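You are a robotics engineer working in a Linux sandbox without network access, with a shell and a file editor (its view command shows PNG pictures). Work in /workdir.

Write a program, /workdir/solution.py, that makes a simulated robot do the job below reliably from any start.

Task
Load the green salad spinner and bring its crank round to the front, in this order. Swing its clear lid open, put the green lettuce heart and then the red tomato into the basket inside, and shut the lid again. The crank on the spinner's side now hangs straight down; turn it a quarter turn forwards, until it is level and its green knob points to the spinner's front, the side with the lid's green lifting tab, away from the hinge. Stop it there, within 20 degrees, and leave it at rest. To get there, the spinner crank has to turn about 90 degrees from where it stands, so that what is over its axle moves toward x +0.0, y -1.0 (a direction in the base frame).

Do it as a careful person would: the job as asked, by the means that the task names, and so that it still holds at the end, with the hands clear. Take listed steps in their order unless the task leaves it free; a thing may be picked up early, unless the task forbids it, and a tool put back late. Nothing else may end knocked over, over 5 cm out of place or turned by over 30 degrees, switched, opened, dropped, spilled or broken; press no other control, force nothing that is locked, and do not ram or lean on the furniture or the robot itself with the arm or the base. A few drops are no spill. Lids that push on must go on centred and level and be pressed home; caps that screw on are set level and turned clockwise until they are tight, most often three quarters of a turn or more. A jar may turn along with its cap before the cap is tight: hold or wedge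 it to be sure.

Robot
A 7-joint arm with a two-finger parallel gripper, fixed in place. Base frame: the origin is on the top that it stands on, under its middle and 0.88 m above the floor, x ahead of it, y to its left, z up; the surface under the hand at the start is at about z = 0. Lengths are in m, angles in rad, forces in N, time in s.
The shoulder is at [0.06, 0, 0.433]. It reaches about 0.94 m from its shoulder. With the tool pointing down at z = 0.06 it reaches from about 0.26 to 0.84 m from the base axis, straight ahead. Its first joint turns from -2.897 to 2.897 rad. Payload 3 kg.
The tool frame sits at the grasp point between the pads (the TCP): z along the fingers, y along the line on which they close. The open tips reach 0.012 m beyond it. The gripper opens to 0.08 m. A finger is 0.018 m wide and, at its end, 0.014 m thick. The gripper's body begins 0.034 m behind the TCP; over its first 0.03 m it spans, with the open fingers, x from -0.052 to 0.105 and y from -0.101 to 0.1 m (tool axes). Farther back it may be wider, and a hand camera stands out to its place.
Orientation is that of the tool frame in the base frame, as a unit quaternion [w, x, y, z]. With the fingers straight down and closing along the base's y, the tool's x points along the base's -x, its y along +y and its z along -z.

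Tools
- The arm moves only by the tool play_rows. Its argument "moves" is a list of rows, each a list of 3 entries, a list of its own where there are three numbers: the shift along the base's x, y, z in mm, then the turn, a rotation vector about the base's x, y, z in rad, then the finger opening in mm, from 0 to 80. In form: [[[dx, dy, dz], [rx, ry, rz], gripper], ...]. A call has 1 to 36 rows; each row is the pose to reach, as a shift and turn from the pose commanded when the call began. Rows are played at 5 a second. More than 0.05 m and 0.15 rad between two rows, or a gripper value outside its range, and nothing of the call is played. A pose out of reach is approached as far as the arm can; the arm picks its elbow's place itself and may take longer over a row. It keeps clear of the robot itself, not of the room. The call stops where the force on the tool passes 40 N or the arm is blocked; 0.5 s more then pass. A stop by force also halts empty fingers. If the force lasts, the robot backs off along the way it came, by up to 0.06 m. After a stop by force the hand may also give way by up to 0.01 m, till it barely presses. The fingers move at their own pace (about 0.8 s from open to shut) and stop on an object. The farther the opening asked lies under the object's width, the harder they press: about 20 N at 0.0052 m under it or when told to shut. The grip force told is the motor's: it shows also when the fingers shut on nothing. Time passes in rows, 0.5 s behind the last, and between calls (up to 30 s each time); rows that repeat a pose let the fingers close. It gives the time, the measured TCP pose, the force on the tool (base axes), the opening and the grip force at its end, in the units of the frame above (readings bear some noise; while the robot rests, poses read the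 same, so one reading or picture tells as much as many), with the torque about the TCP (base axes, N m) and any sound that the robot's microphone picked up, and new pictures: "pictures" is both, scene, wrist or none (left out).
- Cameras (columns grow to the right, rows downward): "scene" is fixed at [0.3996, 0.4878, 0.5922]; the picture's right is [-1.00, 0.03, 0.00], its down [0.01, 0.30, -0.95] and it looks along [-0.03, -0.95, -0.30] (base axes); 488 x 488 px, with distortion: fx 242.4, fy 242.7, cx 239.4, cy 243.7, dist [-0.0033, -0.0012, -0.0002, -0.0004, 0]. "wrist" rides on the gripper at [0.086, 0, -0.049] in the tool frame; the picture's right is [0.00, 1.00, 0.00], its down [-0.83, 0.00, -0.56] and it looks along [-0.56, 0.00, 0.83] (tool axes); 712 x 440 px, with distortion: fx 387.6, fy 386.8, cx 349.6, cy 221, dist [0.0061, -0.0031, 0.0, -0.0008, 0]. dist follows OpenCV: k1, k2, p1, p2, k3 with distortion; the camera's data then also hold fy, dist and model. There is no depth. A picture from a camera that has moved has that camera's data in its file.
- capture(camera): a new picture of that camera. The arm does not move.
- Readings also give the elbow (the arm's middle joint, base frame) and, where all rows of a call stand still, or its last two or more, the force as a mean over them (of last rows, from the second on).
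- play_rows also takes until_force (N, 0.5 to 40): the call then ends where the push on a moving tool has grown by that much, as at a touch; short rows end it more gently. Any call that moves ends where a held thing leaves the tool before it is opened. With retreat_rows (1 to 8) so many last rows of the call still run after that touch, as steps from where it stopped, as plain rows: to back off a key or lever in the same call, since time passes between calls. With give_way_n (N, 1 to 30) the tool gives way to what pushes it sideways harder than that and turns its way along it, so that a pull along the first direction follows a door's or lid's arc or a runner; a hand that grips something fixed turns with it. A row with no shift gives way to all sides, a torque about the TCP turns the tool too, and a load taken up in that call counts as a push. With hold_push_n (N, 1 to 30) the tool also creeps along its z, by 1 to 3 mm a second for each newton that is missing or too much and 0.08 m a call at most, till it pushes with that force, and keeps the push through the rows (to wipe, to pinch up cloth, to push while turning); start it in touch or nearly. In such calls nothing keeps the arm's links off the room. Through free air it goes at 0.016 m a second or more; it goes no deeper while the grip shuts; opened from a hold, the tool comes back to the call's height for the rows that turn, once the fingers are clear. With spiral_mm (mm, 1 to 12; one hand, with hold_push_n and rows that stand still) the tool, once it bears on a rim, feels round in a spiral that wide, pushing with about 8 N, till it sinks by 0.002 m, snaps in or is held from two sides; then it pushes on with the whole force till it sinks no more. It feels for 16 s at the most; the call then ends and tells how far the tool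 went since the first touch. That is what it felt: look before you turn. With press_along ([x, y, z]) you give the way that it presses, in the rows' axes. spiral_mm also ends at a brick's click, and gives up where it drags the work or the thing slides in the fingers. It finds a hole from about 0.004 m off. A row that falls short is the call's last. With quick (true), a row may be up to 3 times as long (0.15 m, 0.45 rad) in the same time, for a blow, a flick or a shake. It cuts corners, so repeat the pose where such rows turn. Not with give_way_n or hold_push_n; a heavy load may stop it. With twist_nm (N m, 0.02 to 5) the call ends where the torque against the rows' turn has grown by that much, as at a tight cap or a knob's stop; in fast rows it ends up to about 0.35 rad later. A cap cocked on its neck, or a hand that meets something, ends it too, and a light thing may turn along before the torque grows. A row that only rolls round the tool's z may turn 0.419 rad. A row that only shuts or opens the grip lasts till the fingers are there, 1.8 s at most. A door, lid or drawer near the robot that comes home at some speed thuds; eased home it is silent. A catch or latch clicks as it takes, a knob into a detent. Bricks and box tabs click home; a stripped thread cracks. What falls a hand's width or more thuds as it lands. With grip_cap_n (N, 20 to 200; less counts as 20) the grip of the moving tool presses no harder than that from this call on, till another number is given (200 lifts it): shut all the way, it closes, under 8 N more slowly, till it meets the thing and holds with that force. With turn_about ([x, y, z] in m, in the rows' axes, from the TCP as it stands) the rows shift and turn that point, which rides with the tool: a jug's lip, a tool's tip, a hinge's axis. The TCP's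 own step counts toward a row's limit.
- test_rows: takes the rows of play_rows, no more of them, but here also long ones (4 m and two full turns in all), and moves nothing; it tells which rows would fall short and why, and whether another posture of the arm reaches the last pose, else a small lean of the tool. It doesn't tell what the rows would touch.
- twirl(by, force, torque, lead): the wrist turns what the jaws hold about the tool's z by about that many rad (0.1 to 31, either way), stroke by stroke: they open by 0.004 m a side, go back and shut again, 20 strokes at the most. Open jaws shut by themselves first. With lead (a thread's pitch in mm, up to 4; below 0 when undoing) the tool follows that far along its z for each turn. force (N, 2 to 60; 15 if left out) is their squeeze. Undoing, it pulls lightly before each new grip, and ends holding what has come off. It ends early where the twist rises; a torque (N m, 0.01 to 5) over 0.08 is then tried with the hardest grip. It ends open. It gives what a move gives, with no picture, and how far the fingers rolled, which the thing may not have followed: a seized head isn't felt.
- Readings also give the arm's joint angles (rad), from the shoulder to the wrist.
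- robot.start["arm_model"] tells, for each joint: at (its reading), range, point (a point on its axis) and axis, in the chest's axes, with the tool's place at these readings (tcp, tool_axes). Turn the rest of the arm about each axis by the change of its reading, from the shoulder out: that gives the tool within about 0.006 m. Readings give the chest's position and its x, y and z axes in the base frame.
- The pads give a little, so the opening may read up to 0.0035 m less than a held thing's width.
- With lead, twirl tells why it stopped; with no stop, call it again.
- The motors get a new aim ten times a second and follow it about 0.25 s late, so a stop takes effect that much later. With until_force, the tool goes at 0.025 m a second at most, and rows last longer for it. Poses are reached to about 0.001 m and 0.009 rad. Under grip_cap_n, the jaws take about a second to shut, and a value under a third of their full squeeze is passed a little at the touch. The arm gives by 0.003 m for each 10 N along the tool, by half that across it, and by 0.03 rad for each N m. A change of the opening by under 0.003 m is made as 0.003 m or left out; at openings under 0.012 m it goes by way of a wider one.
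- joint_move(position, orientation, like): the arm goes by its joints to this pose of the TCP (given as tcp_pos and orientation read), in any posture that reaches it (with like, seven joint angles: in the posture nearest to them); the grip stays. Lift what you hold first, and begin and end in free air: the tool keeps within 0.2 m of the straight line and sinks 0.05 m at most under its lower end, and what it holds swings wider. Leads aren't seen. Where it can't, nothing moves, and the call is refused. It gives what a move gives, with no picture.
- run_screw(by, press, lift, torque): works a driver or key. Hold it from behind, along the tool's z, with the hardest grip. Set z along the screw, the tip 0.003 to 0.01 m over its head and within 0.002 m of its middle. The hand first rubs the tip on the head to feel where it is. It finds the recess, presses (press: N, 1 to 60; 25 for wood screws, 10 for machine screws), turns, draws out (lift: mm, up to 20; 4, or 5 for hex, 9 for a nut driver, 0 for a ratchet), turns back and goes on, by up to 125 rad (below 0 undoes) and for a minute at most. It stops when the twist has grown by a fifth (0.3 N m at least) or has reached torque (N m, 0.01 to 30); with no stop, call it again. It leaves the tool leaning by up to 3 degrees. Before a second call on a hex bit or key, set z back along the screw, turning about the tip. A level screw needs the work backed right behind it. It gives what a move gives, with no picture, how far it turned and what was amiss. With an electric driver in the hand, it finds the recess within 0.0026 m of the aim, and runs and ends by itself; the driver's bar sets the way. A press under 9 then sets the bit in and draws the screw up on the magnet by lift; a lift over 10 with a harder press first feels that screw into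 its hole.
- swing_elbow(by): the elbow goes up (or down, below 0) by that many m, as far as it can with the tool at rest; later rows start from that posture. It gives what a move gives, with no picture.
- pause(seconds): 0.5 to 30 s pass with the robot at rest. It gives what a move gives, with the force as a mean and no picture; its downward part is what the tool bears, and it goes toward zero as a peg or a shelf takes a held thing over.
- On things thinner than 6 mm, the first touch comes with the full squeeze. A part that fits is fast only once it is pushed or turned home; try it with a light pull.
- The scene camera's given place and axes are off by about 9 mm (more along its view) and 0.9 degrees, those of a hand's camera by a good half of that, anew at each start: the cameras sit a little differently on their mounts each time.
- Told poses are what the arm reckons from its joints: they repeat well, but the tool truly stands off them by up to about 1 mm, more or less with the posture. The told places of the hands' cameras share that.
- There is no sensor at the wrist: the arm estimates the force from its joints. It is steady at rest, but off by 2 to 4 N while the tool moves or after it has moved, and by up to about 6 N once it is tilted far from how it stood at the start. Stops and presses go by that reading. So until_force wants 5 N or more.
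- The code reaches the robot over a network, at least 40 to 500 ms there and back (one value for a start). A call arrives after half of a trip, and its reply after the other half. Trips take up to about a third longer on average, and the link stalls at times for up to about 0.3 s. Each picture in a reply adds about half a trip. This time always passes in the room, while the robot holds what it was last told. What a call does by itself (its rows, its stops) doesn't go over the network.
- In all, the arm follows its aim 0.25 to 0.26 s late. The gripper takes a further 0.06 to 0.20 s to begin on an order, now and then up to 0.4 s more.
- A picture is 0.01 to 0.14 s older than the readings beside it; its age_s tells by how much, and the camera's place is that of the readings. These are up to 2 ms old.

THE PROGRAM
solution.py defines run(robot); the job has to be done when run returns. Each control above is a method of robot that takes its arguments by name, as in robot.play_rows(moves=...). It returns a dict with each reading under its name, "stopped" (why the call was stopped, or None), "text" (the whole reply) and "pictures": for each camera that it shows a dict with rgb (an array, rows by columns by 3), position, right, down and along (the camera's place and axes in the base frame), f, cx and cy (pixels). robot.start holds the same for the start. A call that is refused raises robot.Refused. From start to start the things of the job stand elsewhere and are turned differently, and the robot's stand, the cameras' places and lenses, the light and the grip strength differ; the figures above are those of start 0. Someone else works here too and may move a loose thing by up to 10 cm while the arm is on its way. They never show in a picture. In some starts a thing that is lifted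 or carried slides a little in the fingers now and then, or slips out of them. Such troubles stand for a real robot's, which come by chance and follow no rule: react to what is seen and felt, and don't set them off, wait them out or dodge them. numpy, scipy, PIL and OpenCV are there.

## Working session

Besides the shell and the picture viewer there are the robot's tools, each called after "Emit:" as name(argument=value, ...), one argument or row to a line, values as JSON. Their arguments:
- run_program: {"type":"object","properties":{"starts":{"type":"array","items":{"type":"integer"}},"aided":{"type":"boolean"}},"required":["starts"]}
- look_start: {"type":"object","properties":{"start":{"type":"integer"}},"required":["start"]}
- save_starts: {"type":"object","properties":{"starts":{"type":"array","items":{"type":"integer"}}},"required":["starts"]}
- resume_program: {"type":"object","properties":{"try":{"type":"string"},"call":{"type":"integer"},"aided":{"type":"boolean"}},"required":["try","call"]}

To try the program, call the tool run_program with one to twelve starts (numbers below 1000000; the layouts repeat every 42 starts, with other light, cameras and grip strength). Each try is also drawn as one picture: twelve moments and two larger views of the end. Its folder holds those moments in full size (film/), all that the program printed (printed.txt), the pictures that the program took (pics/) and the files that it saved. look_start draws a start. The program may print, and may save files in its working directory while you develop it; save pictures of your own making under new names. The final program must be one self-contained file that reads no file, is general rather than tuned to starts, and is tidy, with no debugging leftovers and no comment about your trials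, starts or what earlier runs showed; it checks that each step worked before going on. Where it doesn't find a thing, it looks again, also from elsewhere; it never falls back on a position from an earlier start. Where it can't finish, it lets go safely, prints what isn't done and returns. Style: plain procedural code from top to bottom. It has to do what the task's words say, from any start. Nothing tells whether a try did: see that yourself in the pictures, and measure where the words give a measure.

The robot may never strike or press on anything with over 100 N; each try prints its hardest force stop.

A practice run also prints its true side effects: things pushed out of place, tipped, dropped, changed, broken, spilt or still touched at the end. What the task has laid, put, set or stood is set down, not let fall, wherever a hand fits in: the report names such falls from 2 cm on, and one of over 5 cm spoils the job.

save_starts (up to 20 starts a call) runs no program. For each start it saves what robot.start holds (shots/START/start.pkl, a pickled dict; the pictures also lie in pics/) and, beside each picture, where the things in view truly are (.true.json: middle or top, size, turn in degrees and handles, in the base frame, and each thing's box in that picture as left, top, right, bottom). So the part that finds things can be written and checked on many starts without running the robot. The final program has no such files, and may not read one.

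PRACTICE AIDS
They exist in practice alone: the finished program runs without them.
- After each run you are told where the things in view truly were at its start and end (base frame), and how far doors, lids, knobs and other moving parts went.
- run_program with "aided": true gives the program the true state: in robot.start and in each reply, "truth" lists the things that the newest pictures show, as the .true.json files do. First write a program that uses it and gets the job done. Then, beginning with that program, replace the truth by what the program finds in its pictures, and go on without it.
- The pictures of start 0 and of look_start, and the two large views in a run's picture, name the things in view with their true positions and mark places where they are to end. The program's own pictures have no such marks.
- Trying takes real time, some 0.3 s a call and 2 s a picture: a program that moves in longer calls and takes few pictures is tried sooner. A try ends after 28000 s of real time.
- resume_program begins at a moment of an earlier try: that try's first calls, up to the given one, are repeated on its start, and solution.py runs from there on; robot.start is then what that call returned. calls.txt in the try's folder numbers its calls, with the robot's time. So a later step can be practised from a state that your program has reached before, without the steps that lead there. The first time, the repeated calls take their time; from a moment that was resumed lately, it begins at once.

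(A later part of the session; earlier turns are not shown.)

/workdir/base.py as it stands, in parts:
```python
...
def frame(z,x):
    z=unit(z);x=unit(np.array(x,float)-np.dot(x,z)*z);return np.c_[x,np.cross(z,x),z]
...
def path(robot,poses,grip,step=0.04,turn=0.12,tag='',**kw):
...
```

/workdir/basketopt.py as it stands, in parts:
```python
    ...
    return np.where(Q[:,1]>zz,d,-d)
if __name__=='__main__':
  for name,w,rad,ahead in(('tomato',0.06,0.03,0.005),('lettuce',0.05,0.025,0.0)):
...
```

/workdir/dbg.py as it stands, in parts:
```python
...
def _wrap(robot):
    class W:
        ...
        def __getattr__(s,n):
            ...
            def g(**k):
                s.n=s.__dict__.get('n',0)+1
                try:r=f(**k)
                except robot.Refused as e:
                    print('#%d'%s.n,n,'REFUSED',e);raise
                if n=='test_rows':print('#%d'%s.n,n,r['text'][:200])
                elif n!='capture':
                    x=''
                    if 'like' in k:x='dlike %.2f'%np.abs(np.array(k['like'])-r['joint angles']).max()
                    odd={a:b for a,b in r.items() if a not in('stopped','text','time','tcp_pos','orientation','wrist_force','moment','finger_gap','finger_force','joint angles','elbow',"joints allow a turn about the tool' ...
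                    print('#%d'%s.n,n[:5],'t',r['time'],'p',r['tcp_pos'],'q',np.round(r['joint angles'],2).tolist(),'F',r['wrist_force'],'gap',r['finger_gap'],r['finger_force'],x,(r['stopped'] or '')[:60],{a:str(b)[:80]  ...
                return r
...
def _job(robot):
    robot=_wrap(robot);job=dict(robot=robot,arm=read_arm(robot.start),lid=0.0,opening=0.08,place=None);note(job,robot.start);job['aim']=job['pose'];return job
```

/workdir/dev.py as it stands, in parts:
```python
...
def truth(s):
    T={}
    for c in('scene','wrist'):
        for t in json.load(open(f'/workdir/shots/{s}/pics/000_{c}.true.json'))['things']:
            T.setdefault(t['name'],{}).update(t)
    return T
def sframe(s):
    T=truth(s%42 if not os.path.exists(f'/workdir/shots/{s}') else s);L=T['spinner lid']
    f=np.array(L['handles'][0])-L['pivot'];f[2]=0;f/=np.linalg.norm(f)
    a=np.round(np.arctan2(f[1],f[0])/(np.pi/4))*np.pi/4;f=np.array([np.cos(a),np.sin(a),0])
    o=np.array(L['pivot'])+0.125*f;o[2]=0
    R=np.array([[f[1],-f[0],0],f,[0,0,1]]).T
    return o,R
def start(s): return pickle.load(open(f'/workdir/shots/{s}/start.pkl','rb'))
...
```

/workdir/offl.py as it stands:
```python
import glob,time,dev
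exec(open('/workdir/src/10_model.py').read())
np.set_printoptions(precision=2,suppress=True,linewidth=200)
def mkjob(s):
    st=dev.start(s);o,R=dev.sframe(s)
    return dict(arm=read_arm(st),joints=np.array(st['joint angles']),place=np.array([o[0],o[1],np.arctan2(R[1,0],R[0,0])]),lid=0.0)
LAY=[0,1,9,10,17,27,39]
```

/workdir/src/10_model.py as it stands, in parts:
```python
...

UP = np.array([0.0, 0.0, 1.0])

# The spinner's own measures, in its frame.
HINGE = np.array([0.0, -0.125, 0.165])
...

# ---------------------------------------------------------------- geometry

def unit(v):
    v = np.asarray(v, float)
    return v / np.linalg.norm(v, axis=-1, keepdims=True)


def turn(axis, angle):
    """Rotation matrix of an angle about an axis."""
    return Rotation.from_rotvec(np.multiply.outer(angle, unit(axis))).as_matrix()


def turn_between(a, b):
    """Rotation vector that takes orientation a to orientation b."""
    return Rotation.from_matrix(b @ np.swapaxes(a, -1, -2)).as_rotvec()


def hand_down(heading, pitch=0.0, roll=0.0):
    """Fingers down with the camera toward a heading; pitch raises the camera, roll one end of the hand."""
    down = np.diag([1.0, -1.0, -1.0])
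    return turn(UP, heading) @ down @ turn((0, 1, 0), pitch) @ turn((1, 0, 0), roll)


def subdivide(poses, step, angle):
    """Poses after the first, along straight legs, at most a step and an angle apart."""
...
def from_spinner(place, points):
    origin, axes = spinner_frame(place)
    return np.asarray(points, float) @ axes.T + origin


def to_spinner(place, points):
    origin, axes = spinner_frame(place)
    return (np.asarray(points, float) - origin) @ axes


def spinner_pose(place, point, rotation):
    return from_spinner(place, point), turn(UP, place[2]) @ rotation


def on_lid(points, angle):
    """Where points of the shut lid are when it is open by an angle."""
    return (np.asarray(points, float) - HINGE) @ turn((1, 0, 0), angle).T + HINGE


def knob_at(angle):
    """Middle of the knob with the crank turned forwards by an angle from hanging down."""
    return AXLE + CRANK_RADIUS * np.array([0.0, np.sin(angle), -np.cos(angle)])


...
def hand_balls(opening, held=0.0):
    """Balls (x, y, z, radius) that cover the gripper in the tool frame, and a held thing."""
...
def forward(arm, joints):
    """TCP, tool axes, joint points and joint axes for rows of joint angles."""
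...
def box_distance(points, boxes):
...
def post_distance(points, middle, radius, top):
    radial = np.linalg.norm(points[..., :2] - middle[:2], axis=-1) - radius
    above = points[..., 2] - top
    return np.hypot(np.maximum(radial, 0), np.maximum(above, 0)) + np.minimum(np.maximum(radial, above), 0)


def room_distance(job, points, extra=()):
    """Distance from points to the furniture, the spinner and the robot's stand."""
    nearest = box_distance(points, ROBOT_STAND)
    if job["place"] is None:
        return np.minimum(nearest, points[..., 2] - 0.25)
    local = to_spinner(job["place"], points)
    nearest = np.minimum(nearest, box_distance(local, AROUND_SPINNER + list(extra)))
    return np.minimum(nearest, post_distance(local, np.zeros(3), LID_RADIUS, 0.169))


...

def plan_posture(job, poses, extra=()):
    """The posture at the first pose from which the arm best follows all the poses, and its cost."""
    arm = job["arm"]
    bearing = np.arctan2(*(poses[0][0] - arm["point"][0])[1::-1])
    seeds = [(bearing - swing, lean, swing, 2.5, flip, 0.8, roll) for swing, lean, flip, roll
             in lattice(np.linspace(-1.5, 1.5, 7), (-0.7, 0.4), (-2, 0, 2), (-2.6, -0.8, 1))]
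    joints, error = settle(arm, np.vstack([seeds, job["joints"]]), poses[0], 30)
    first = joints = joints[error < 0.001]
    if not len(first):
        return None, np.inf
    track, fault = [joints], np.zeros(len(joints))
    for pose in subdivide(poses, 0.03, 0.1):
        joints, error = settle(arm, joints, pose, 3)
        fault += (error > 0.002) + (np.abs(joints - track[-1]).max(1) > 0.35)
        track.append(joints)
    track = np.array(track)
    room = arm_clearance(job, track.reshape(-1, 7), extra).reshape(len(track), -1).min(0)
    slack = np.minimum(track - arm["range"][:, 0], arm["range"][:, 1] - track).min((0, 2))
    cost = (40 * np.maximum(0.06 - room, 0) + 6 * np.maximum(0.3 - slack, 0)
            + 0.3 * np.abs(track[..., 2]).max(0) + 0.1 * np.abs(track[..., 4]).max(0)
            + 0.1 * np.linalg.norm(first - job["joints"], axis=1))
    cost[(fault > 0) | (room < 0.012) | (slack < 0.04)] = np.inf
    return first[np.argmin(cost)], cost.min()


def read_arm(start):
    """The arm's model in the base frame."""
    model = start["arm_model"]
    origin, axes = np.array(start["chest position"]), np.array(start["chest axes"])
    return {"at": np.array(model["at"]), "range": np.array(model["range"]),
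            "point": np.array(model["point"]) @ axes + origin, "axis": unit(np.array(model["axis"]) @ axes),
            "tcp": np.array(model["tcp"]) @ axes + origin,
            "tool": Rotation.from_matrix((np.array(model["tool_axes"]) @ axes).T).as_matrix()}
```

View /workdir/my/m.png

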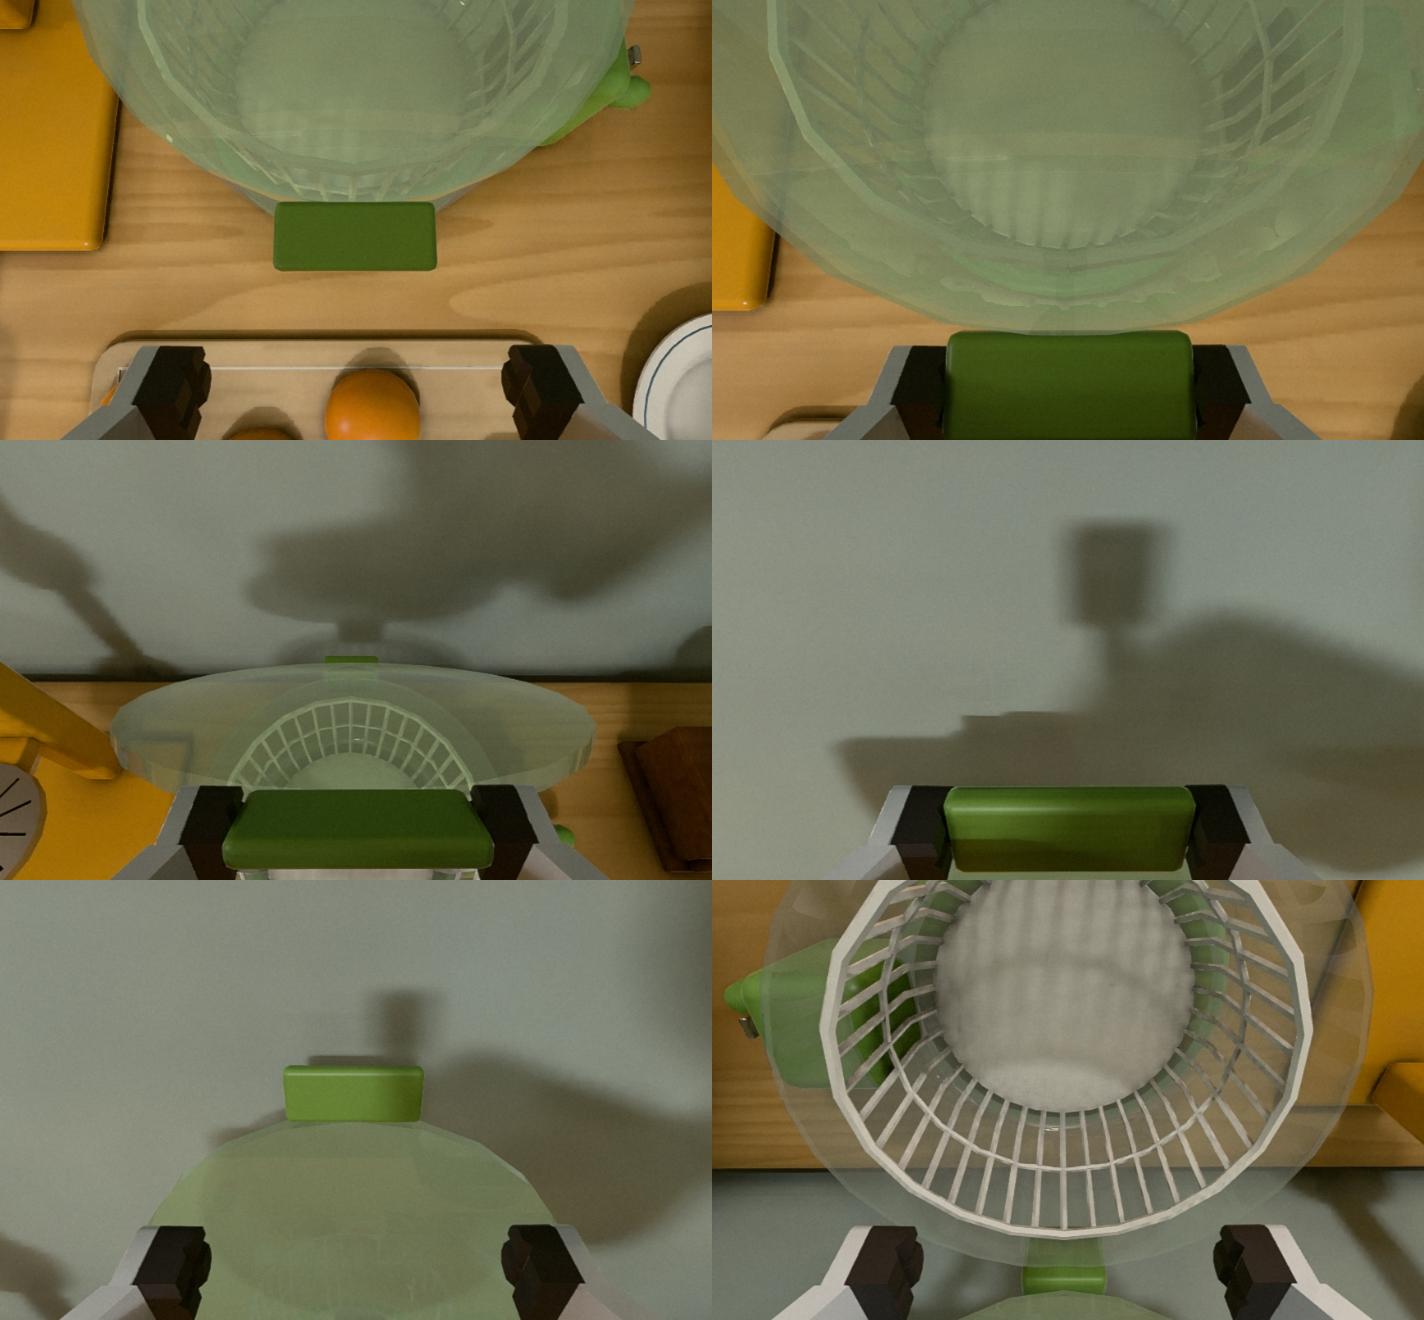

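```bash
cd /workdir; cat > /tmp/a.py <<'E'
import sys;sys.path.insert(0,'/workdir')
from offl import *
np.set_printoptions(precision=3,suppress=True,linewidth=200)
seen={}
for s in range(42):
    j=mkjob(s);st=dev.start(s);T=dev.truth(s)
    w,x,y,z=st['orientation'];R=Rotation.from_quat([x,y,z,w]).as_matrix()
    tom=T.get('tomato',{}).get('centre');le=T.get('lettuce heart',{})
    print(s,j['place'].round(2),'tcp',np.round(st['tcp_pos'],2),'loc',to_spinner(j['place'],st['tcp_pos']).round(2)[:2],'tom',tom and tom[:2],tom and to_spinner(j['place'],tom).round(2)[:2],'z',T['spinner lid']['pivot'][2],le.get('size'), T.get('tomato',{}).get('size'))
E
python3 /tmp/a.py
```

```text
0 [ 0.28 -0.48 -0.  ] tcp [-0.07 -0.4   0.66] loc [-0.35  0.08] tom [0.544, -0.093] [0.26 0.39] z 0.165 [0.081, 0.05, 0.034] [0.06, 0.06, 0.05]
1 [ 0.23 -0.48 -0.  ] tcp [-0.13 -0.38  0.56] loc [-0.36  0.1 ] tom [0.49, -0.001] [0.26 0.48] z 0.165 [0.081, 0.05, 0.034] [0.06, 0.06, 0.05]
2 [ 0.28 -0.48 -0.  ] tcp [-0.03 -0.33  0.59] loc [-0.31  0.15] tom [0.282, 0.076] [0.   0.56] z 0.165 [0.081, 0.05, 0.034] [0.06, 0.06, 0.05]
3 [ 0.28 -0.48 -0.  ] tcp [-0.07 -0.33  0.66] loc [-0.35  0.15] tom [0.489, 0.015] [0.21 0.5 ] z 0.165 [0.081, 0.05, 0.034] [0.06, 0.06, 0.05]
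4 [ 0.28 -0.48 -0.  ] tcp [ 0.31 -0.37  0.58] loc [0.03 0.11] tom [0.286, 0.067] [0.01 0.55] z 0.165 [0.081, 0.05, 0.034] [0.06, 0.06, 0.05]
5 [ 0.28 -0.48 -0.  ] tcp [ 0.22 -0.35  0.56] loc [-0.06  0.13] tom [0.531, 0.093] [0.25 0.57] z 0.165 [0.081, 0.05, 0.034] [0.06, 0.06, 0.05]
6 [ 0.28 -0.48 -0.  ] tcp [-0.05 -0.33  0.63] loc [-0.33  0.15] tom [0.498, -0.081] [0.22 0.4 ] z 0.165 [0.081, 0.05, 0.034] [0.06, 0.06, 0.05]
7 [ 0.23 -0.48 -0.  ] tcp [ 0.34 -0.18  0.66] loc [0.11 0.3 ] tom [0.441, -0.016] [0.21 0.46] z 0.165 [0.081, 0.05, 0.034] [0.06, 0.06, 0.05]
8 [ 0.28 -0.48 -0.  ] tcp [ 0.22 -0.35  0.58] loc [-0.06  0.13] tom [0.373, 0.016] [0.09 0.5 ] z 0.165 [0.081, 0.05, 0.034] [0.06, 0.06, 0.05]
9 [ 0.33 -0.48 -0.  ] tcp [ 0.17 -0.37  0.59] loc [-0.16  0.11] tom [0.468, -0.015] [0.14 0.46] z 0.165 [0.081, 0.05, 0.034] [0.06, 0.06, 0.05]
10 [ 0.48 -0.12  1.57] tcp [ 0.39 -0.11  0.61] loc [0.01 0.09] tom [0.074, -0.227] [-0.11  0.41] z 0.165 [0.081, 0.05, 0.034] [0.06, 0.06, 0.05]
11 [ 0.33 -0.48 -0.  ] tcp [-0.06 -0.38  0.66] loc [-0.39  0.1 ] tom [0.565, -0.04] [0.23 0.44] z 0.165 [0.081, 0.05, 0.034] [0.06, 0.06, 0.05]
12 [ 0.33 -0.48 -0.  ] tcp [-0.04 -0.33  0.65] loc [-0.37  0.15] tom [0.272, -0.029] [-0.06  0.45] z 0.165 [0.081, 0.05, 0.034] [0.06, 0.06, 0.05]
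13 [ 0.28 -0.48 -0.  ] tcp [ 0.43 -0.18  0.59] loc [0.15 0.3 ] tom [0.519, 0.035] [0.24 0.52] z 0.165 [0.081, 0.05, 0.034] [0.06, 0.06, 0.05]
14 [ 0.28 -0.48 -0.  ] tcp [-0.08 -0.33  0.62] loc [-0.36  0.15] tom [0.325, 0.003] [0.04 0.48] z 0.165 [0.081, 0.05, 0.034] [0.06, 0.06, 0.05]
15 [ 0.28 -0.48 -0.  ] tcp [-0.03 -0.33  0.61] loc [-0.31  0.15] tom [0.329, 0.076] [0.05 0.56] z 0.165 [0.081, 0.05, 0.034] [0.06, 0.06, 0.05]
16 [ 0.28 -0.48 -0.  ] tcp [ 0.31 -0.37  0.63] loc [0.03 0.11] tom [0.438, 0.075] [0.16 0.55] z 0.165 [0.081, 0.05, 0.034] [0.06, 0.06, 0.05]
17 [0.48 0.28 1.57] tcp [0.32 0.28 0.65] loc [0.   0.16] tom [0.008, 0.529] [0.25 0.47] z 0.165 [0.081, 0.05, 0.034] [0.06, 0.06, 0.05]
18 [ 0.28 -0.48 -0.  ] tcp [ 0.08 -0.33  0.58] loc [-0.2   0.15] tom [0.39, 0.006] [0.11 0.49] z 0.165 [0.081, 0.05, 0.034] [0.06, 0.06, 0.05]
19 [ 0.48 -0.12  1.57] tcp [ 0.42 -0.14  0.62] loc [-0.02  0.06] tom [-0.005, -0.182] [-0.06  0.48] z 0.165 [0.081, 0.05, 0.034] [0.06, 0.06, 0.05]
20 [ 0.23 -0.48 -0.  ] tcp [ 0.15 -0.38  0.66] loc [-0.08  0.1 ] tom [0.245, -0.01] [0.01 0.47] z 0.165 [0.081, 0.05, 0.034] [0.06, 0.06, 0.05]
21 [ 0.33 -0.48 -0.  ] tcp [ 0.03 -0.34  0.55] loc [-0.3   0.14] tom [0.629, -0.004] [0.3  0.48] z 0.165 [0.081, 0.05, 0.034] [0.06, 0.06, 0.05]
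22 [ 0.48 -0.12  1.57] tcp [ 0.26 -0.32  0.61] loc [-0.2   0.22] tom [0.006, -0.217] [-0.1   0.47] z 0.165 [0.081, 0.05, 0.034] [0.06, 0.06, 0.05]
23 [ 0.28 -0.48 -0.  ] tcp [ 0.26 -0.29  0.62] loc [-0.02  0.19] tom [0.494, -0.07] [0.21 0.41] z 0.165 [0.081, 0.05, 0.034] [0.06, 0.06, 0.05]
24 [ 0.28 -0.48 -0.  ] tcp [ 0.18 -0.37  0.61] loc [-0.1   0.11] tom [0.407, 0.061] [0.13 0.54] z 0.165 [0.081, 0.05, 0.034] [0.06, 0.06, 0.05]
25 [ 0.28 -0.48 -0.  ] tcp [ 0.48 -0.14  0.65] loc [0.2  0.34] tom [0.228, 0.061] [-0.05  0.54] z 0.165 [0.081, 0.05, 0.034] [0.06, 0.06, 0.05]
26 [ 0.23 -0.48 -0.  ] tcp [-0.07 -0.33  0.59] loc [-0.3   0.15] tom [0.494, 0.004] [0.26 0.48] z 0.165 [0.081, 0.05, 0.034] [0.06, 0.06, 0.05]
27 [ 0.54 -0.14  0.79] tcp [0.39 0.01 0.56] loc [-0.    0.21] tom [0.184, 0.166] [-0.03  0.47] z 0.165 [0.081, 0.05, 0.034] [0.06, 0.06, 0.05]
28 [ 0.33 -0.48 -0.  ] tcp [ 0.45 -0.27  0.66] loc [0.12 0.21] tom [0.292, 0.087] [-0.04  0.57] z 0.165 [0.081, 0.05, 0.034] [0.06, 0.06, 0.05]
29 [ 0.23 -0.48 -0.  ] tcp [ 0.08 -0.33  0.59] loc [-0.15  0.15] tom [0.518, -0.038] [0.29 0.44] z 0.165 [0.081, 0.05, 0.034] [0.06, 0.06, 0.05]
30 [ 0.23 -0.48 -0.  ] tcp [ 0.07 -0.33  0.64] loc [-0.16  0.15] tom [0.45, -0.067] [0.22 0.41] z 0.165 [0.081, 0.05, 0.034] [0.06, 0.06, 0.05]
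31 [ 0.33 -0.48 -0.  ] tcp [-0.03 -0.33  0.58] loc [-0.36  0.15] tom [0.541, 0.062] [0.21 0.54] z 0.165 [0.081, 0.05, 0.034] [0.06, 0.06, 0.05]
32 [ 0.28 -0.48 -0.  ] tcp [-0.01 -0.34  0.63] loc [-0.29  0.14] tom [0.436, 0.031] [0.16 0.51] z 0.165 [0.081, 0.05, 0.034] [0.06, 0.06, 0.05]
33 [ 0.33 -0.48 -0.  ] tcp [ 0.05 -0.33  0.6 ] loc [-0.28  0.15] tom [0.48, -0.087] [0.15 0.39] z 0.165 [0.081, 0.05, 0.034] [0.06, 0.06, 0.05]
34 [ 0.33 -0.48 -0.  ] tcp [-0.05 -0.38  0.56] loc [-0.38  0.1 ] tom [0.588, -0.101] [0.26 0.38] z 0.165 [0.081, 0.05, 0.034] [0.06, 0.06, 0.05]
35 [ 0.33 -0.48 -0.  ] tcp [-0.01 -0.34  0.61] loc [-0.34  0.14] tom [0.344, 0.016] [0.01 0.5 ] z 0.165 [0.081, 0.05, 0.034] [0.06, 0.06, 0.05]
36 [ 0.48 -0.12  1.57] tcp [ 0.37 -0.18  0.57] loc [-0.06  0.11] tom [0.087, -0.209] [-0.09  0.39] z 0.165 [0.081, 0.05, 0.034] [0.06, 0.06, 0.05]
37 [ 0.33 -0.48 -0.  ] tcp [ 0.22 -0.34  0.56] loc [-0.11  0.14] tom [0.5, 0.005] [0.17 0.48] z 0.165 [0.081, 0.05, 0.034] [0.06, 0.06, 0.05]
38 [ 0.33 -0.48 -0.  ] tcp [ 0.36 -0.36  0.66] loc [0.03 0.12] tom [0.345, 0.09] [0.01 0.57] z 0.165 [0.081, 0.05, 0.034] [0.06, 0.06, 0.05]
39 [ 0.5  -0.18  0.79] tcp [0.4  0.17 0.66] loc [0.17 0.32] tom [0.263, 0.252] [0.13 0.47] z 0.165 [0.081, 0.05, 0.034] [0.06, 0.06, 0.05]
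40 [ 0.28 -0.48 -0.  ] tcp [ 0.22 -0.31  0.65] loc [-0.06  0.17] tom [0.229, -0.039] [-0.05  0.44] z 0.165 [0.081, 0.05, 0.034] [0.06, 0.06, 0.05]
41 [ 0.33 -0.48 -0.  ] tcp [ 0.36 -0.32  0.63] loc [0.03 0.16] tom [0.395, 0.028] [0.06 0.51] z 0.165 [0.081, 0.05, 0.034] [0.06, 0.06, 0.05]
```

```bash
cd /workdir; cp -r src src_old; python3 - <<'E'
s=open('src/10_model.py').read()
a=s.index("# The spinner's own measures");b=s.index("# ---------------------------------------------------------------- geometry")
s=s[:a]+'''ACROSS = np.array([1.0, 0.0, 0.0])

# The spinner's own measures, in its frame.
HINGE = np.array([0.0, -0.125, 0.165])
LID_RADIUS = 0.12
TAB_GRIP = np.array([0.0, 0.137, 0.166])
TAB_WIDTH = 0.06
AXLE = np.array([-0.214, 0.0, 0.074])
CRANK_RADIUS = 0.042
KNOB_WIDTH = 0.03
BASKET_FLOOR = 0.049

# Room that the arm keeps out of, as (lower corner, upper corner).
TAB = [((-0.03, 0.11, 0.16), (0.03, 0.146, 0.17))]
GEARBOX = [((-0.17, -0.035, 0), (-0.1, 0.035, 0.097)), ((-0.187, -0.007, 0.02), (-0.17, 0.007, 0.081))]
KITCHEN = [                                          # round the spinner as it is first found
    ((-2, -2, -1), (2, 2, 0)),                       # counter
    ((-2, -1, 0), (2, -0.2, 2)),                     # wall
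    ((-2, -0.2, 0.645), (2, 0.025, 2)),              # shelves
    ((-2, -0.2, 0), (-0.34, 0.05, 0.195)),           # appliances beside the crank
    ((0.19, -0.2, 0), (2, 0.125, 0.24)),             # appliances on the other side
    ((0.23, -0.2, 0), (2, 0.05, 0.58)),
    ((0.245, 0.16, 0), (0.5, 0.33, 0.11)),           # glassware
]
ROBOT_STAND = [
    ((-0.195, -0.133, 0.075), (0.156, 0.222, 0.102)),  # plate
    ((-0.1, -0.1, 0), (0.12, 0.12, 0.1)),              # pedestal
    ((-0.1, -0.095, 0.1), (0.11, 0.095, 0.19)),        # foot
    ((-0.215, 0.115, 0.1), (-0.125, 0.205, 2)),        # post
]
LOOSE_THINGS_TOP = 0.11


'''+s[b:]
s=s.replace("UP = np.array([0.0, 0.0, 1.0])\n\nACROSS","UP = np.array([0.0, 0.0, 1.0])\nACROSS")
s=s.replace("@ turn((1, 0, 0), angle).T + HINGE","@ turn(ACROSS, angle).T + HINGE")
a=s.index("def room_distance");b=s.index("def plan_posture")
s=s[:a]+'''def room_distance(job, points):
    """Distance from points to the furniture, the robot's stand and the spinner, its lid where that is given."""
    local = to_spinner(job["place"], points)
    distances = [box_distance(points, ROBOT_STAND), box_distance(to_spinner(job["kitchen"], points), KITCHEN),
                 box_distance(local, GEARBOX), post_distance(local, np.zeros(3), LID_RADIUS, 0.169)]
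    if job["lid"] is not None:
        shut = on_lid(local, -job["lid"])
        disc = np.maximum(post_distance(shut, np.zeros(3), LID_RADIUS, 0.17), 0.16 - shut[..., 2])
        distances += [disc, box_distance(shut, TAB)]
    return np.min(distances, 0)


def hand_clearance(job, tcp, tool, balls, floor=0.0):
    """Least room round the gripper for rows of poses."""
    points = tcp[:, None] + balls[:, :3] @ np.swapaxes(tool, 1, 2)
    column = post_distance(points, job["arm"]["point"][0], 0.075, 0.5)
    return (np.min([room_distance(job, points), column, points[..., 2] - floor], 0) - balls[:, 3]).min(1)


def arm_clearance(job, joints):
    """Least room round the links from the upper arm to the wrist, for rows of joint angles."""
    _, tool, p, a = forward(job["arm"], joints)
    shoulder, elbow, wrist, head = p[:, 1], p[:, 3], p[:, 5], p[:, 6]
    upper = [(shoulder + 0.18 * a[:, 2], 0.07), (shoulder + 0.28 * a[:, 2], 0.07),
             (elbow + 0.055 * a[:, 3], 0.065), (elbow - 0.055 * a[:, 3], 0.065),
             (wrist - 0.34 * a[:, 4], 0.068), (wrist - 0.26 * a[:, 4], 0.065)]
    lower = [(wrist - 0.18 * a[:, 4] - 0.045 * a[:, 5], 0.055), (wrist - 0.1 * a[:, 4] - 0.075 * a[:, 5], 0.045),
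             (wrist - 0.075 * a[:, 5], 0.058), (wrist, 0.06), (head + 0.025 * tool[:, :, 2], 0.052),
             (head - 0.04 * tool[:, :, 2], 0.055)]
    points = np.stack([ball[0] for ball in upper + lower], 1)
    radii = np.array([ball[1] for ball in upper + lower])
    room = np.minimum(room_distance(job, points), points[..., 2] - 0.05) - radii
    near = points[:, len(upper):]
    body = [post_distance(near, job["arm"]["point"][0], 0.06, 0.45)]
    body += [np.linalg.norm(near - (shoulder + s * a[:, 1])[:, None], axis=2) - 0.06 for s in (-0.06, 0.06)]
    return np.minimum(room.min(1), (np.min(body, 0) - radii[len(upper):]).min(1))


'''+s[b:]
s=s.replace("def plan_posture(job, poses, extra=()):","def plan_posture(job, poses):").replace("track.reshape(-1, 7), extra)","track.reshape(-1, 7))")
s=s.replace('''def read_arm(start):''','''def best_plan(job, options, held=0.0):
    """Of options (cost, poses, detail), the one that is best made: (posture, poses, detail), or None."""
    ranked = []
    for cost, poses, detail in options:
        room = hand_clearance(job, *map(np.array, zip(*poses)), hand_balls(0.08, held)).min()
        if room > 0.003:
            ranked.append((cost + 60 * max(0.015 - room, 0), poses, detail))
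    best, lowest = None, np.inf
    for cost, poses, detail in sorted(ranked, key=lambda option: option[0]):
        if cost + 0.5 >= lowest:
            break
        posture, effort = plan_posture(job, poses)
        if cost + effort < lowest:
            best, lowest = (posture, poses, detail), cost + effort
    return best


def read_arm(start):''')
open('src/10_model.py','w').write(s)
E
cat > src/20_motion.py <<'E'


# ---------------------------------------------------------------- moving

def note(job, reply):
    """Keep the newest readings."""
    w, x, y, z = reply["orientation"]
    job["pose"] = (np.array(reply["tcp_pos"], float), Rotation.from_quat([x, y, z, w]).as_matrix())
    job["joints"] = np.array(reply["joint angles"], float)
    job["gap"] = reply["finger_gap"]
    job["reply"] = reply


def backed(pose, distance):
    """A pose drawn back along the fingers."""
    return pose[0] - distance * pose[1][:, 2], pose[1]


def raised(pose, height):
    return np.array([pose[0][0], pose[0][1], height]), pose[1]


def follow(job, poses, step=0.03, **options):
    """Take the tool through poses along straight legs. Tells whether it got to the last one."""
    fine = subdivide([job["aim"]] + list(poses), step, 0.1)
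    for first in range(0, len(fine), 36):
        part = fine[first:first + 36]
        rows = [[(1000 * (p - job["aim"][0])).tolist(), turn_between(job["aim"][1], r).tolist(),
                 1000 * job["opening"]] for p, r in part]
        reply = job["robot"].play_rows(moves=rows, **options)
        note(job, reply)
        if reply["stopped"] or np.linalg.norm(job["pose"][0] - part[-1][0]) > 0.008:
            job["aim"] = job["pose"]
            return False
        job["aim"] = part[-1]
    return True


def set_fingers(job, opening, **options):
    job["opening"] = opening
    follow(job, [job["aim"]] * 2, **options)


def leg_room(job, starts, ends, balls):
    """Room round the arm and the hand along straight legs in joint space, and the tool's way length."""
    share = np.linspace(0, 1, 24)[:, None]
    joints = (starts[:, None] + share * (ends - starts)[:, None]).reshape(-1, 7)
    tcp, tool, _, _ = forward(job["arm"], joints)
    room = np.minimum(hand_clearance(job, tcp, tool, balls, LOOSE_THINGS_TOP), arm_clearance(job, joints))
    length = np.linalg.norm(np.diff(tcp.reshape(-1, len(share), 3), axis=1), axis=2).sum(1)
    return room.reshape(-1, len(share)), length


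def plan_route(job, goal, held):
    """Postures that lead to the goal in free air, or None."""
    start = job["joints"]
    balls = hand_balls(job["gap"], held)
    balls = np.vstack([balls[:60:5] + (0, 0, 0, 0.006), balls[60:]])
    direct = leg_room(job, start[None], goal[None], balls)[0][0]
    wanted_out = np.minimum(direct[0] - 0.004 + np.linspace(0, 0.12, len(direct)), 0.035)
    wanted_in = np.minimum(direct[-1] - 0.004 + np.linspace(0.12, 0, len(direct)), 0.035)
    if np.all(direct >= np.minimum(wanted_out, wanted_in)):
        return [goal]
    low, high = job["arm"]["range"].T
    chance = np.random.default_rng(0)
    best, lowest = None, np.inf
    for spread in (0.1, 0.2, 0.3, 0.4, 0.5, 0.6, 0.7, 0.9, 1.2):
        vias = start + chance.uniform(0.1, 0.9, (150, 1)) * (goal - start) + chance.normal(0, spread, (150, 7))
        vias = np.clip(vias, low + 0.15, high - 0.15)
        room, way_out = leg_room(job, start[None], vias, balls)
        free = np.all(room >= wanted_out, 1)
        for via, way in zip(vias[free], way_out[free]):
            cost = np.linalg.norm(via - start) + np.linalg.norm(via - goal) + 3 * way
            if cost < lowest:
                room, way_in = leg_room(job, via[None], goal[None], balls)
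                if np.all(room >= wanted_in) and cost + 3 * way_in[0] < lowest:
                    best, lowest = [via, goal], cost + 3 * way_in[0]
        if best and spread >= 0.4:
            break
    return best


def travel(job, goal, pose, held=0.0):
    """Go by the joints to a posture, which puts the tool at the pose. Tells whether it got there."""
    if np.abs(goal - job["joints"]).max() < 0.03:
        return follow(job, [pose])
    route = plan_route(job, goal, held)
    if route is None:
        return False
    stops = []
    for a, b in zip([job["joints"]] + route, route):
        count = int(np.ceil(np.abs((b - a) * (1, 1, 1, 1, 0.8, 0.8, 0.4)).max() / 0.7 + 1e-6))
        stops += list(np.linspace(a, b, count + 1)[1:])
    tcp, tool, _, _ = forward(job["arm"], np.array(stops))
    tcp[-1], tool[-1] = pose
    for joints, position, rotation in zip(stops, tcp, tool):
        x, y, z, w = Rotation.from_matrix(rotation).as_quat()
        try:
            reply = job["robot"].joint_move(position=position.tolist(), orientation=[w, x, y, z],
                                            like=joints.tolist())
        except job["robot"].Refused:
            return False
        note(job, reply)
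        job["aim"] = job["pose"] if reply["stopped"] else (position, rotation)
        if reply["stopped"]:
            return False
    return True


def go_to_start(job, plan, held=0.0):
    """Go to the first pose of a plan. Tells whether there is a plan and the tool got there."""
    return plan is not None and travel(job, plan[0], plan[1][0], held)


def view_from(job, target, directions, distance):
    """Bring the hand camera to look at a point along the first of some directions that the arm allows."""
    offset, axis = job["mount"]
    options = []
    for rank, direction in enumerate(map(unit, directions)):
        aimed = Rotation.align_vectors([direction], [axis])[0].as_matrix()
        for rotation in turn(direction, np.linspace(0, 2 * np.pi, 8, endpoint=False)) @ aimed:
            pose = (target - distance * direction - rotation @ offset, rotation)
            options.append((0.6 * rank + 1 + rotation[2, 2], [pose], None))
    return go_to_start(job, best_plan(job, options))
E
cat > src/40_steps.py <<'E'


# ---------------------------------------------------------------- lid and crank

def work_handle(job, poses, width, force):
    """From the first pose go in, grip, follow the arc, let go and draw back."""
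    if follow(job, poses[:1]) and follow(job, poses[1:2], step=0.005, until_force=8):
        set_fingers(job, 0.0)
        if abs(job["gap"] - width) < 0.006:
            follow(job, poses[2:-1], step=0.005, until_force=force)
        set_fingers(job, min(width + 0.025, 0.08))
    follow(job, [(job["aim"][0] + poses[-1][0] - poses[-2][0], job["aim"][1])])


def lid_stroke(job, end, pitch):
    """Poses that take the tab by its two ends and swing the lid to an angle."""
    hand = hand_down(-np.pi / 2, pitch)
    arc = [spinner_pose(job["place"], on_lid(TAB_GRIP, a), hand) for a in np.linspace(job["lid"], end, 9)]
    return [backed(arc[0], 0.07)] + arc + [backed(arc[-1], 0.07)]


def swing_lid(job, goal, tolerance):
    """Swing the lid in short strokes, so that the tab hardly turns in the pads, and look after each."""
    for _ in range(9):
        left = goal - job["lid"]
        if abs(left) < tolerance:
            return True
        end = job["lid"] + left / np.ceil(abs(left) / np.radians(36))
        shutting = end < 0.001
        end -= 0.012 * shutting
        liked = np.radians(35) + 0.55 * max(end, job["lid"])
        options = [(abs(pitch - liked), lid_stroke(job, end, pitch), pitch)
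                   for pitch in np.radians(np.arange(0, 106, 15))]
        plan = best_plan(dict(job, lid=None), options)
        if not go_to_start(job, plan):
            return False
        measure_lid(job)
        poses = lid_stroke(job, end, plan[2])
        if np.linalg.norm(poses[0][0] - plan[1][0][0]) < 0.015:
            work_handle(job, poses, TAB_WIDTH, 9 if shutting else 20)
            job["lid"] = max(end, 0)
            measure_lid(job)
    return False


def crank_stroke(job, end, hand, roll):
    """Poses that take the knob from above and turn with it to an angle."""
    arc = [spinner_pose(job["place"], knob_at(a) + 0.003 * UP, turn(ACROSS, roll + a - job["crank"]) @ hand)
           for a in np.linspace(job["crank"], end, 7)]
    return [raised(arc[0], 0.16)] + arc + [raised(arc[-1], 0.16)]


def turn_crank(job):
    goal = np.pi / 2
    for _ in range(6):
        measure_crank(job)
        left = goal - job["crank"]
        if abs(left) < np.radians(7):
            return True
        end = job["crank"] + left / np.ceil(abs(left) / np.radians(55))
        hands = [hand_down(np.pi, -tilt) for tilt in np.radians([14, 18, 22])]
        hands += [hand_down(0, tilt) for tilt in np.radians([26, 30, 34])]
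        options = [(abs(shift), crank_stroke(job, end, hand, shift + (job["crank"] - end) / 2), None)
                   for hand in hands for shift in np.radians([-10, 0, 10])]
        plan = best_plan(job, options)
        if not go_to_start(job, plan):
            return False
        set_fingers(job, KNOB_WIDTH + 0.025)
        work_handle(job, plan[1], KNOB_WIDTH, 20)
    return False


# ---------------------------------------------------------------- lettuce and tomato

def grasp_poses(item, heading, pitch):
    """Poses that go down to an item and lift it."""
    hand = hand_down(heading, pitch)
    grip = (np.append(item["middle"][:2], item["grip height"]), hand)
    near = backed(grip, 0.05)
    return [raised(near, 0.17), near, grip, raised(near, 0.22)]


def pick(job, item):
    for _ in range(5):
        if not find_item(job, item):
            return False
        options = [(cost, grasp_poses(item, heading, pitch), (heading, pitch))
                   for cost, heading, pitch in grasp_choices(item)]
        plan = best_plan(job, options)
        if not go_to_start(job, plan):
            continue
        measure_item(job, item)
        poses = grasp_poses(item, *plan[2])
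        if np.linalg.norm(poses[2][0] - plan[1][2][0]) > 0.012:
            continue
        follow(job, poses[:2])
        measure_item(job, item)
        poses = grasp_poses(item, *plan[2])
        if np.linalg.norm(poses[2][0] - plan[1][2][0]) < 0.012:
            if follow(job, poses[1:3], step=0.005, until_force=8):
                set_fingers(job, 0.0, grip_cap_n=20)
        follow(job, [poses[1], poses[3]], step=0.02)
        if job["opening"] == 0 and job["gap"] > 0.025:
            return True
        set_fingers(job, 0.08)
    return False


def grasp_choices(item):
    if item["name"] == "tomato":
        return [(abs(pitch), heading, pitch) for heading in np.radians(np.arange(0, 360, 30))
                for pitch in np.radians([0, 20, 40])]
    return [(2 * abs(pitch - np.radians(40)) + 3 * abs(skew), item["heading"] + half + skew, pitch)
            for half in (0, np.pi) for skew in np.radians([-15, 0, 15]) for pitch in np.radians([0, 20, 30, 40, 45])]


def basket_poses(job, heading, side):
    """The hand is wider than the basket: it goes in leaning, off the middle, with one end dipping inside."""
    hand = hand_down(heading, 0, -side * np.radians(20))
    spot = turn(UP, heading) @ (-0.008, -side * 0.035, 0)
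    return [spinner_pose(job["place"], spot + height * UP, hand) for height in (0.26, 0.15, 0.095)]


def put_in(job, item):
    options = []
    for heading in np.radians(np.arange(0, 360, 30)):
        for side in (-1, 1):
            poses = basket_poses(job, heading, side)
            crowding = sum(max(0.075 - np.linalg.norm(poses[2][0][:2] - other[:2]), 0) for other in job["inside"])
            options.append((30 * crowding, poses, None))
    plan = best_plan(dict(job, place=job["place"]), [(c, p[:1], p) for c, p, _ in options])
    plan = (plan_posture(job, plan[2])[0], plan[2], None)
    if not go_to_start(job, plan, 0.05):
        return False
    poses = plan[1]
    job["robot"].capture(camera="wrist")
    if job["gap"] < 0.025:
        return False
    follow(job, poses[1:2], step=0.02)
    follow(job, poses[2:], step=0.003, until_force=6)
    set_fingers(job, min(job["gap"] + 0.012, 0.08), pictures="wrist")
    follow(job, [raised(job["aim"], 0.15), poses[0]], step=0.01)
    set_fingers(job, 0.08)
    return True
E
cat > exp3.py <<'E'

import json
def _shot(job,tag,cam='wrist'):
    r=job['robot'].capture(camera=cam);note(job,r)
    t=r.get('truth');t=t['things'] if isinstance(t,dict) else t
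    for x in t:job.setdefault('T',{})[x['name']]=x
    job['k']=job.get('k',0)+1
    import pickle
    pickle.dump(dict(pic=r['pictures'][cam],truth={k:v for k,v in job['T'].items() if k.split()[0] in('spinner','lettuce','tomato')},pose=job['pose'],gap=job['gap'],tag=tag,seen=[x['name'] for x in t]),open('shot_%02d_%s.pkl'%(job['k'],tag),'wb'))
def _tp(job):
    L=job['T']['spinner lid'];a=np.array(L['axis']);yaw=np.arctan2(a[1],a[0])
    o=np.array(L['pivot'])+turn(UP,yaw)@[0,0.125,0];job['place']=np.array([o[0],o[1],yaw]);job['lid']=max(0,np.radians(L['now']))
def measure_lid(job):
    _shot(job,'lid');_tp(job);print('LID',job['place'].round(4),job['T']['spinner lid']['now'])
def measure_crank(job):
    k=from_spinner(job['place'],AXLE);F=turn(UP,job['place'][2])
    for ds in ([(0.15,-0.1,-1),(0,-0.3,-1)],[(0,-1,-0.8),(0.3,-1,-1.2),(0,-0.6,-1)]):
        print('view',view_from(job,k,[F@d for d in ds],0.27));_shot(job,'crank')
    _tp(job);job['crank']=np.radians(job['T']['spinner crank']['now']-90);print('CRANK',job['place'].round(4),job['T']['spinner crank'])
def measure_item(job,item):
    _shot(job,item['name'].split()[0]);t=job['T'][item['name']];item['middle']=np.array(t['centre']);item['heading']=np.radians(t['yaw']);print('ITEM',t['centre'],t['yaw'])
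def find_item(job,item):
    m=np.array(job['T'][item['name']]['centre']);o=unit(np.append(m[:2],0));s=np.cross(UP,o)
    print('view',view_from(job,m,[-UP,-UP-0.4*o,-UP+0.4*o,-UP+0.5*s,-UP-0.5*s],0.34));measure_item(job,item);return True
def look_in(job):
    F=turn(UP,job['place'][2])
    print('view',view_from(job,from_spinner(job['place'],(0,0,0.08)),[F@d for d in[(0,-0.25,-1),(0,0,-1)]],0.33));_shot(job,'basket');_tp(job)
    job['inside']=[np.array(job['T'][n]['centre']) for n in('lettuce heart','tomato') if np.linalg.norm(np.array(job['T'][n]['centre'])[:2]-job['place'][:2])<0.1]
    print('INSIDE',[to_spinner(job['place'],x).round(3) for x in job['inside']])
def run(robot):
    job=_job(robot);robot=job['robot']
    t=robot.start['truth'];job['T']={x['name']:x for x in (t['things'] if isinstance(t,dict) else t)};_tp(job);job['kitchen']=job['place'];job['inside']=[]
    w=robot.start['pictures']['wrist'];p,R=job['pose'];job['mount']=((np.array(w['position'])-p)@R,unit(np.array(w['along'])@R))
    F=turn(UP,job['place'][2])
    follow(job,[(p+F@[0,0.08,0],R)]);_shot(job,'first')
    for ds,d in (([(0,-0.6,-1),(0.4,-0.5,-1),(-0.4,-0.5,-1)],0.42),([(0.3,-0.15,-1),(0,-0.1,-1)],0.34)):
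        print('view',view_from(job,from_spinner(job['place'],(-0.04,0,0.12)),[F@x for x in ds],d));_shot(job,'spinner')
    _shot(job,'scene','scene')
    print('OPEN',swing_lid(job,np.radians(97),np.radians(5)))
    for item in({'name':'lettuce heart','grip height':0.027},{'name':'tomato','grip height':0.029}):
        if pick(job,item):print('PUT',put_in(job,item))
        else:print('PICK FAILED')
        look_in(job)
    print('SHUT',swing_lid(job,0,np.radians(1)))
    print('TURN',turn_crank(job))
E
cat > /tmp/b.py <<'E'
import re
s=open('/workdir/dbg.py').read()
s=s.replace("""print('#%d'%s.n,n[:5],'t',r['time'],'p',r['tcp_pos'],'q',np.round(r['joint angles'],2).tolist(),'F',r['wrist_force'],'gap',r['finger_gap'],r['finger_force'],x,(r['stopped'] or '')[:60],{a:str(b)[:80] for a,b in odd.items() if not a.startswith('stopped') and a!='mean force'} or '')""",
"""open('log.txt','a').write(' '.join(map(str,('#%d'%s.n,n[:5],'t',r['time'],'p',r['tcp_pos'],'q',np.round(r['joint angles'],2).tolist(),'F',r['wrist_force'],'gap',r['finger_gap'],r['finger_force'],x,(r['stopped'] or '')[:80],{a:str(b)[:80] for a,b in odd.items() if not a.startswith('stopped') and a!='mean force'} or '')))+'\\n')""")
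s+='''
def print(*a):
    open('log.txt','a').write(' '.join(map(str,a))+'\\n')
'''
open('/workdir/dbg.py','w').write(s)
E
python3 /tmp/b.py; cat src/*.py dbg.py exp3.py > solution.py; python3 -c "import solution"
```

```text
(no output)
```

Emit:
run_program(
  starts=[0],
  aided=true,
)

```text
start 0: the program crashed; ended at 1 s after 2 calls; force stops 0; side effects: none; picture: runs/010_start0/film.png
truly, at the start (base frame, m): spinner lid middle [0.28, -0.477, 0.168], turned to -0.0 degrees (shut 0.0, open 100.0); lettuce heart middle [0.183, -0.18, 0.024], turned -175.0 degrees; tomato middle [0.544, -0.093, 0.024], turned 118.0 degrees; spinner crank middle [0.08, -0.48, 0.042], turned to 90.0 degrees (shut 0.0, open 360.0); vanilla bottle middle [-0.113, -0.516, 0.735], turned 175.0 degrees; pumpkin can middle [-0.007, -0.535, 0.735], turned -175.0 degrees; sprinkles jar middle [-0.197, -0.516, 0.73], turned -180.0 degrees; pumpkin can middle [0.109, -0.534, 0.735], turned -176.0 degrees; cocoa can middle [0.23, -0.535, 0.74], turned -179.0 degrees; pumpkin middle [-0.064, -0.545, 1.033], turned -177.0 degrees; baking powder can middle [0.339, -0.529, 0.725], turned 177.0 degrees
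truly, at the end (base frame, m): spinner lid middle [0.28, -0.477, 0.168], turned to -0.0 degrees (shut 0.0, open 100.0); lettuce heart middle [0.183, -0.18, 0.024], turned -175.0 degrees; tomato middle [0.544, -0.093, 0.024], turned 118.0 degrees; spinner crank middle [0.08, -0.48, 0.042], turned to 90.0 degrees (shut 0.0, open 360.0); vanilla bottle middle [-0.113, -0.516, 0.735], turned 175.0 degrees; pumpkin can middle [-0.007, -0.535, 0.735], turned -175.0 degrees; sprinkles jar middle [-0.197, -0.516, 0.73], turned -180.0 degrees; pumpkin can middle [0.109, -0.534, 0.735], turned -176.0 degrees; nutmeg jar middle [-0.282, -0.517, 0.73], turned -177.0 degrees; cocoa can middle [0.23, -0.535, 0.74], turned -179.0 degrees; pumpkin middle [-0.064, -0.545, 1.033], turned -177.0 degrees
truly, parts that move: spinner lid turns from 0 (shut) to 100 (open) degrees: -0 at the start, -0 to -0 on the way, -0 at the end; spinner crank turns from 0 (shut) to 360 (open) degrees: 90 at the start, 90 to 90 on the way, 90 at the end
Traceback (most recent call last):
  File "solution.py", line 600, in run
    follow(job,[(p+F@[0,0.08,0],R)]);_shot(job,'first')
                                     ~~~~~^^^^^^^^^^^^^
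  File "solution.py", line 569, in _shot
    r=job['robot'].capture(camera=cam);note(job,r)
                                       ~~~~^^^^^^^
  File "solution.py", line 269, in note
    w, x, y, z = reply["orientation"]
                 ~~~~~^^^^^^^^^^^^^^^
KeyError: 'orientation'
```

```bash
cd /workdir; sed -i "s/r=job\['robot'\].capture(camera=cam);note(job,r)/r=job['robot'].capture(camera=cam)/" exp3.py; cat src/*.py dbg.py exp3.py > solution.py
cat > mock.py <<'E'
"""kinematic mock for planning checks: python mock.py solutionfile starts..."""
import sys,os,copy,time,runpy,numpy as np,dev
from scipy.spatial.transform import Rotation
def make(S,s):
    st=dev.start(s);T=copy.deepcopy(dev.truth(s));arm=S['read_arm'](st);o,F=dev.sframe(s);place=np.array([o[0],o[1],np.arctan2(F[1,0],F[0,0])])
    T['spinner lid']['axis']=F[:,0].tolist()
    T.setdefault('spinner crank',{'name':'spinner crank','now':90.0})
    T.setdefault('lettuce heart',{'name':'lettuce heart','centre':(o+F@[-0.097,0.3,0.024]).tolist(),'yaw':np.degrees(place[2])+5})
    class R:
        class Refused(Exception):pass
        start=dict(st,truth=list(T.values()));q=np.array(st['joint angles']);gap=0.08;held=None;t=0;short=0;way=0
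        def pose(s):
            p,r,_,_=S['forward'](arm,s.q[None]);return p[0],r[0]
        def rep(s,stop=None):
            p,r=s.pose();x,y,z,w=Rotation.from_matrix(r).as_quat()
            if s.held=='lid':
                l=S['to_spinner'](place,p)-S['HINGE'];T['spinner lid']['now']=max(0,np.degrees(np.arctan2(l[2],l[1])))
            elif s.held=='crank':
                l=S['to_spinner'](place,p-[0,0,0.003])-S['AXLE'];T['spinner crank']['now']=90+np.degrees(np.arctan2(l[1],-l[2]))
            elif s.held:T[s.held]['centre']=p.tolist()
            return {'stopped':stop,'text':'','time':round(s.t,1),'tcp_pos':p.round(4).tolist(),'orientation':[w,x,y,z],'wrist_force':[0,0,0],'finger_gap':s.gap,'finger_force':0,'joint angles':s.q.tolist(),'truth':list(T.values()),'pictures':{'wrist':None,'scene':None}}
        def capture(s,camera):return s.rep()
        def play_rows(s,moves,**k):
            p0,r0=s.pose()
            for d,w,g in moves:
                q,e=S['settle'](arm,s.q[None],(p0+np.array(d)/1000,Rotation.from_rotvec(w).as_matrix()@r0),6);s.q=q[0];s.t+=0.2
                if e[0]>0.003:s.short+=1;break
                if g>1:s.held=None;s.gap=g/1000
                elif not s.held:
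                    p=s.pose()[0];s.gap=0
                    for n,c,w in(('lid',S['from_spinner'](place,S['on_lid'](S['TAB_GRIP'],np.radians(T['spinner lid']['now']))),0.06),('crank',S['from_spinner'](place,S['knob_at'](np.radians(T['spinner crank']['now']-90))),0.03),('tomato',T['tomato']['centre'],0.06),('lettuce heart',T['lettuce heart']['centre'],0.05)):
                        if np.linalg.norm(p-c)<0.025:s.held=n;s.gap=w
            s.t+=0.6;return s.rep()
        def joint_move(s,position,orientation,like):
            w,x,y,z=orientation;s.way+=np.abs(np.array(like)-s.q).max();q,e=S['settle'](arm,np.array([like]),(np.array(position),Rotation.from_quat([x,y,z,w]).as_matrix()),6);s.q=q[0];s.t+=1.8;return s.rep()
    return R()
if __name__=='__main__':
    S=runpy.run_path(sys.argv[1])
    for s in map(int,sys.argv[2:]):
        d=f'/tmp/mock/{s}';os.makedirs(d,exist_ok=True);os.chdir(d);open('log.txt','w');r=make(S,s);t=time.time();S['run'](r)
        L=[l.strip() for l in open('log.txt') if l.split()[0] in('OPEN','PUT','PICK','SHUT','TURN','view')]
        print(s,'cpu %.0f sim %.0f way %.1f short %d'%(time.time()-t,r.t,r.way,r.short),[l for l in L if l!='view True'],flush=True)
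E
python3 mock.py /workdir/solution.py 0 1 9 10 17 27 39
```

```text
0 cpu 18 sim 152 way 23.2 short 0 ['OPEN True', 'PICK FAILED', 'PICK FAILED', 'SHUT True', 'TURN False']
1 cpu 29 sim 172 way 29.4 short 0 ['OPEN True', 'PICK FAILED', 'PICK FAILED', 'SHUT True', 'TURN False']
9 cpu 29 sim 154 way 20.0 short 0 ['OPEN True', 'PICK FAILED', 'PICK FAILED', 'SHUT True', 'TURN False']
10 cpu 21 sim 168 way 26.5 short 0 ['OPEN True', 'PICK FAILED', 'PICK FAILED', 'SHUT True', 'TURN False']
17 cpu 22 sim 147 way 19.0 short 0 ['OPEN True', 'PICK FAILED', 'PICK FAILED', 'SHUT True', 'TURN False']
27 cpu 20 sim 166 way 25.5 short 0 ['OPEN True', 'PICK FAILED', 'PICK FAILED', 'SHUT True', 'TURN False']
39 cpu 26 sim 184 way 31.8 short 0 ['OPEN True', 'PICK FAILED', 'PICK FAILED', 'SHUT True', 'TURN False']
```

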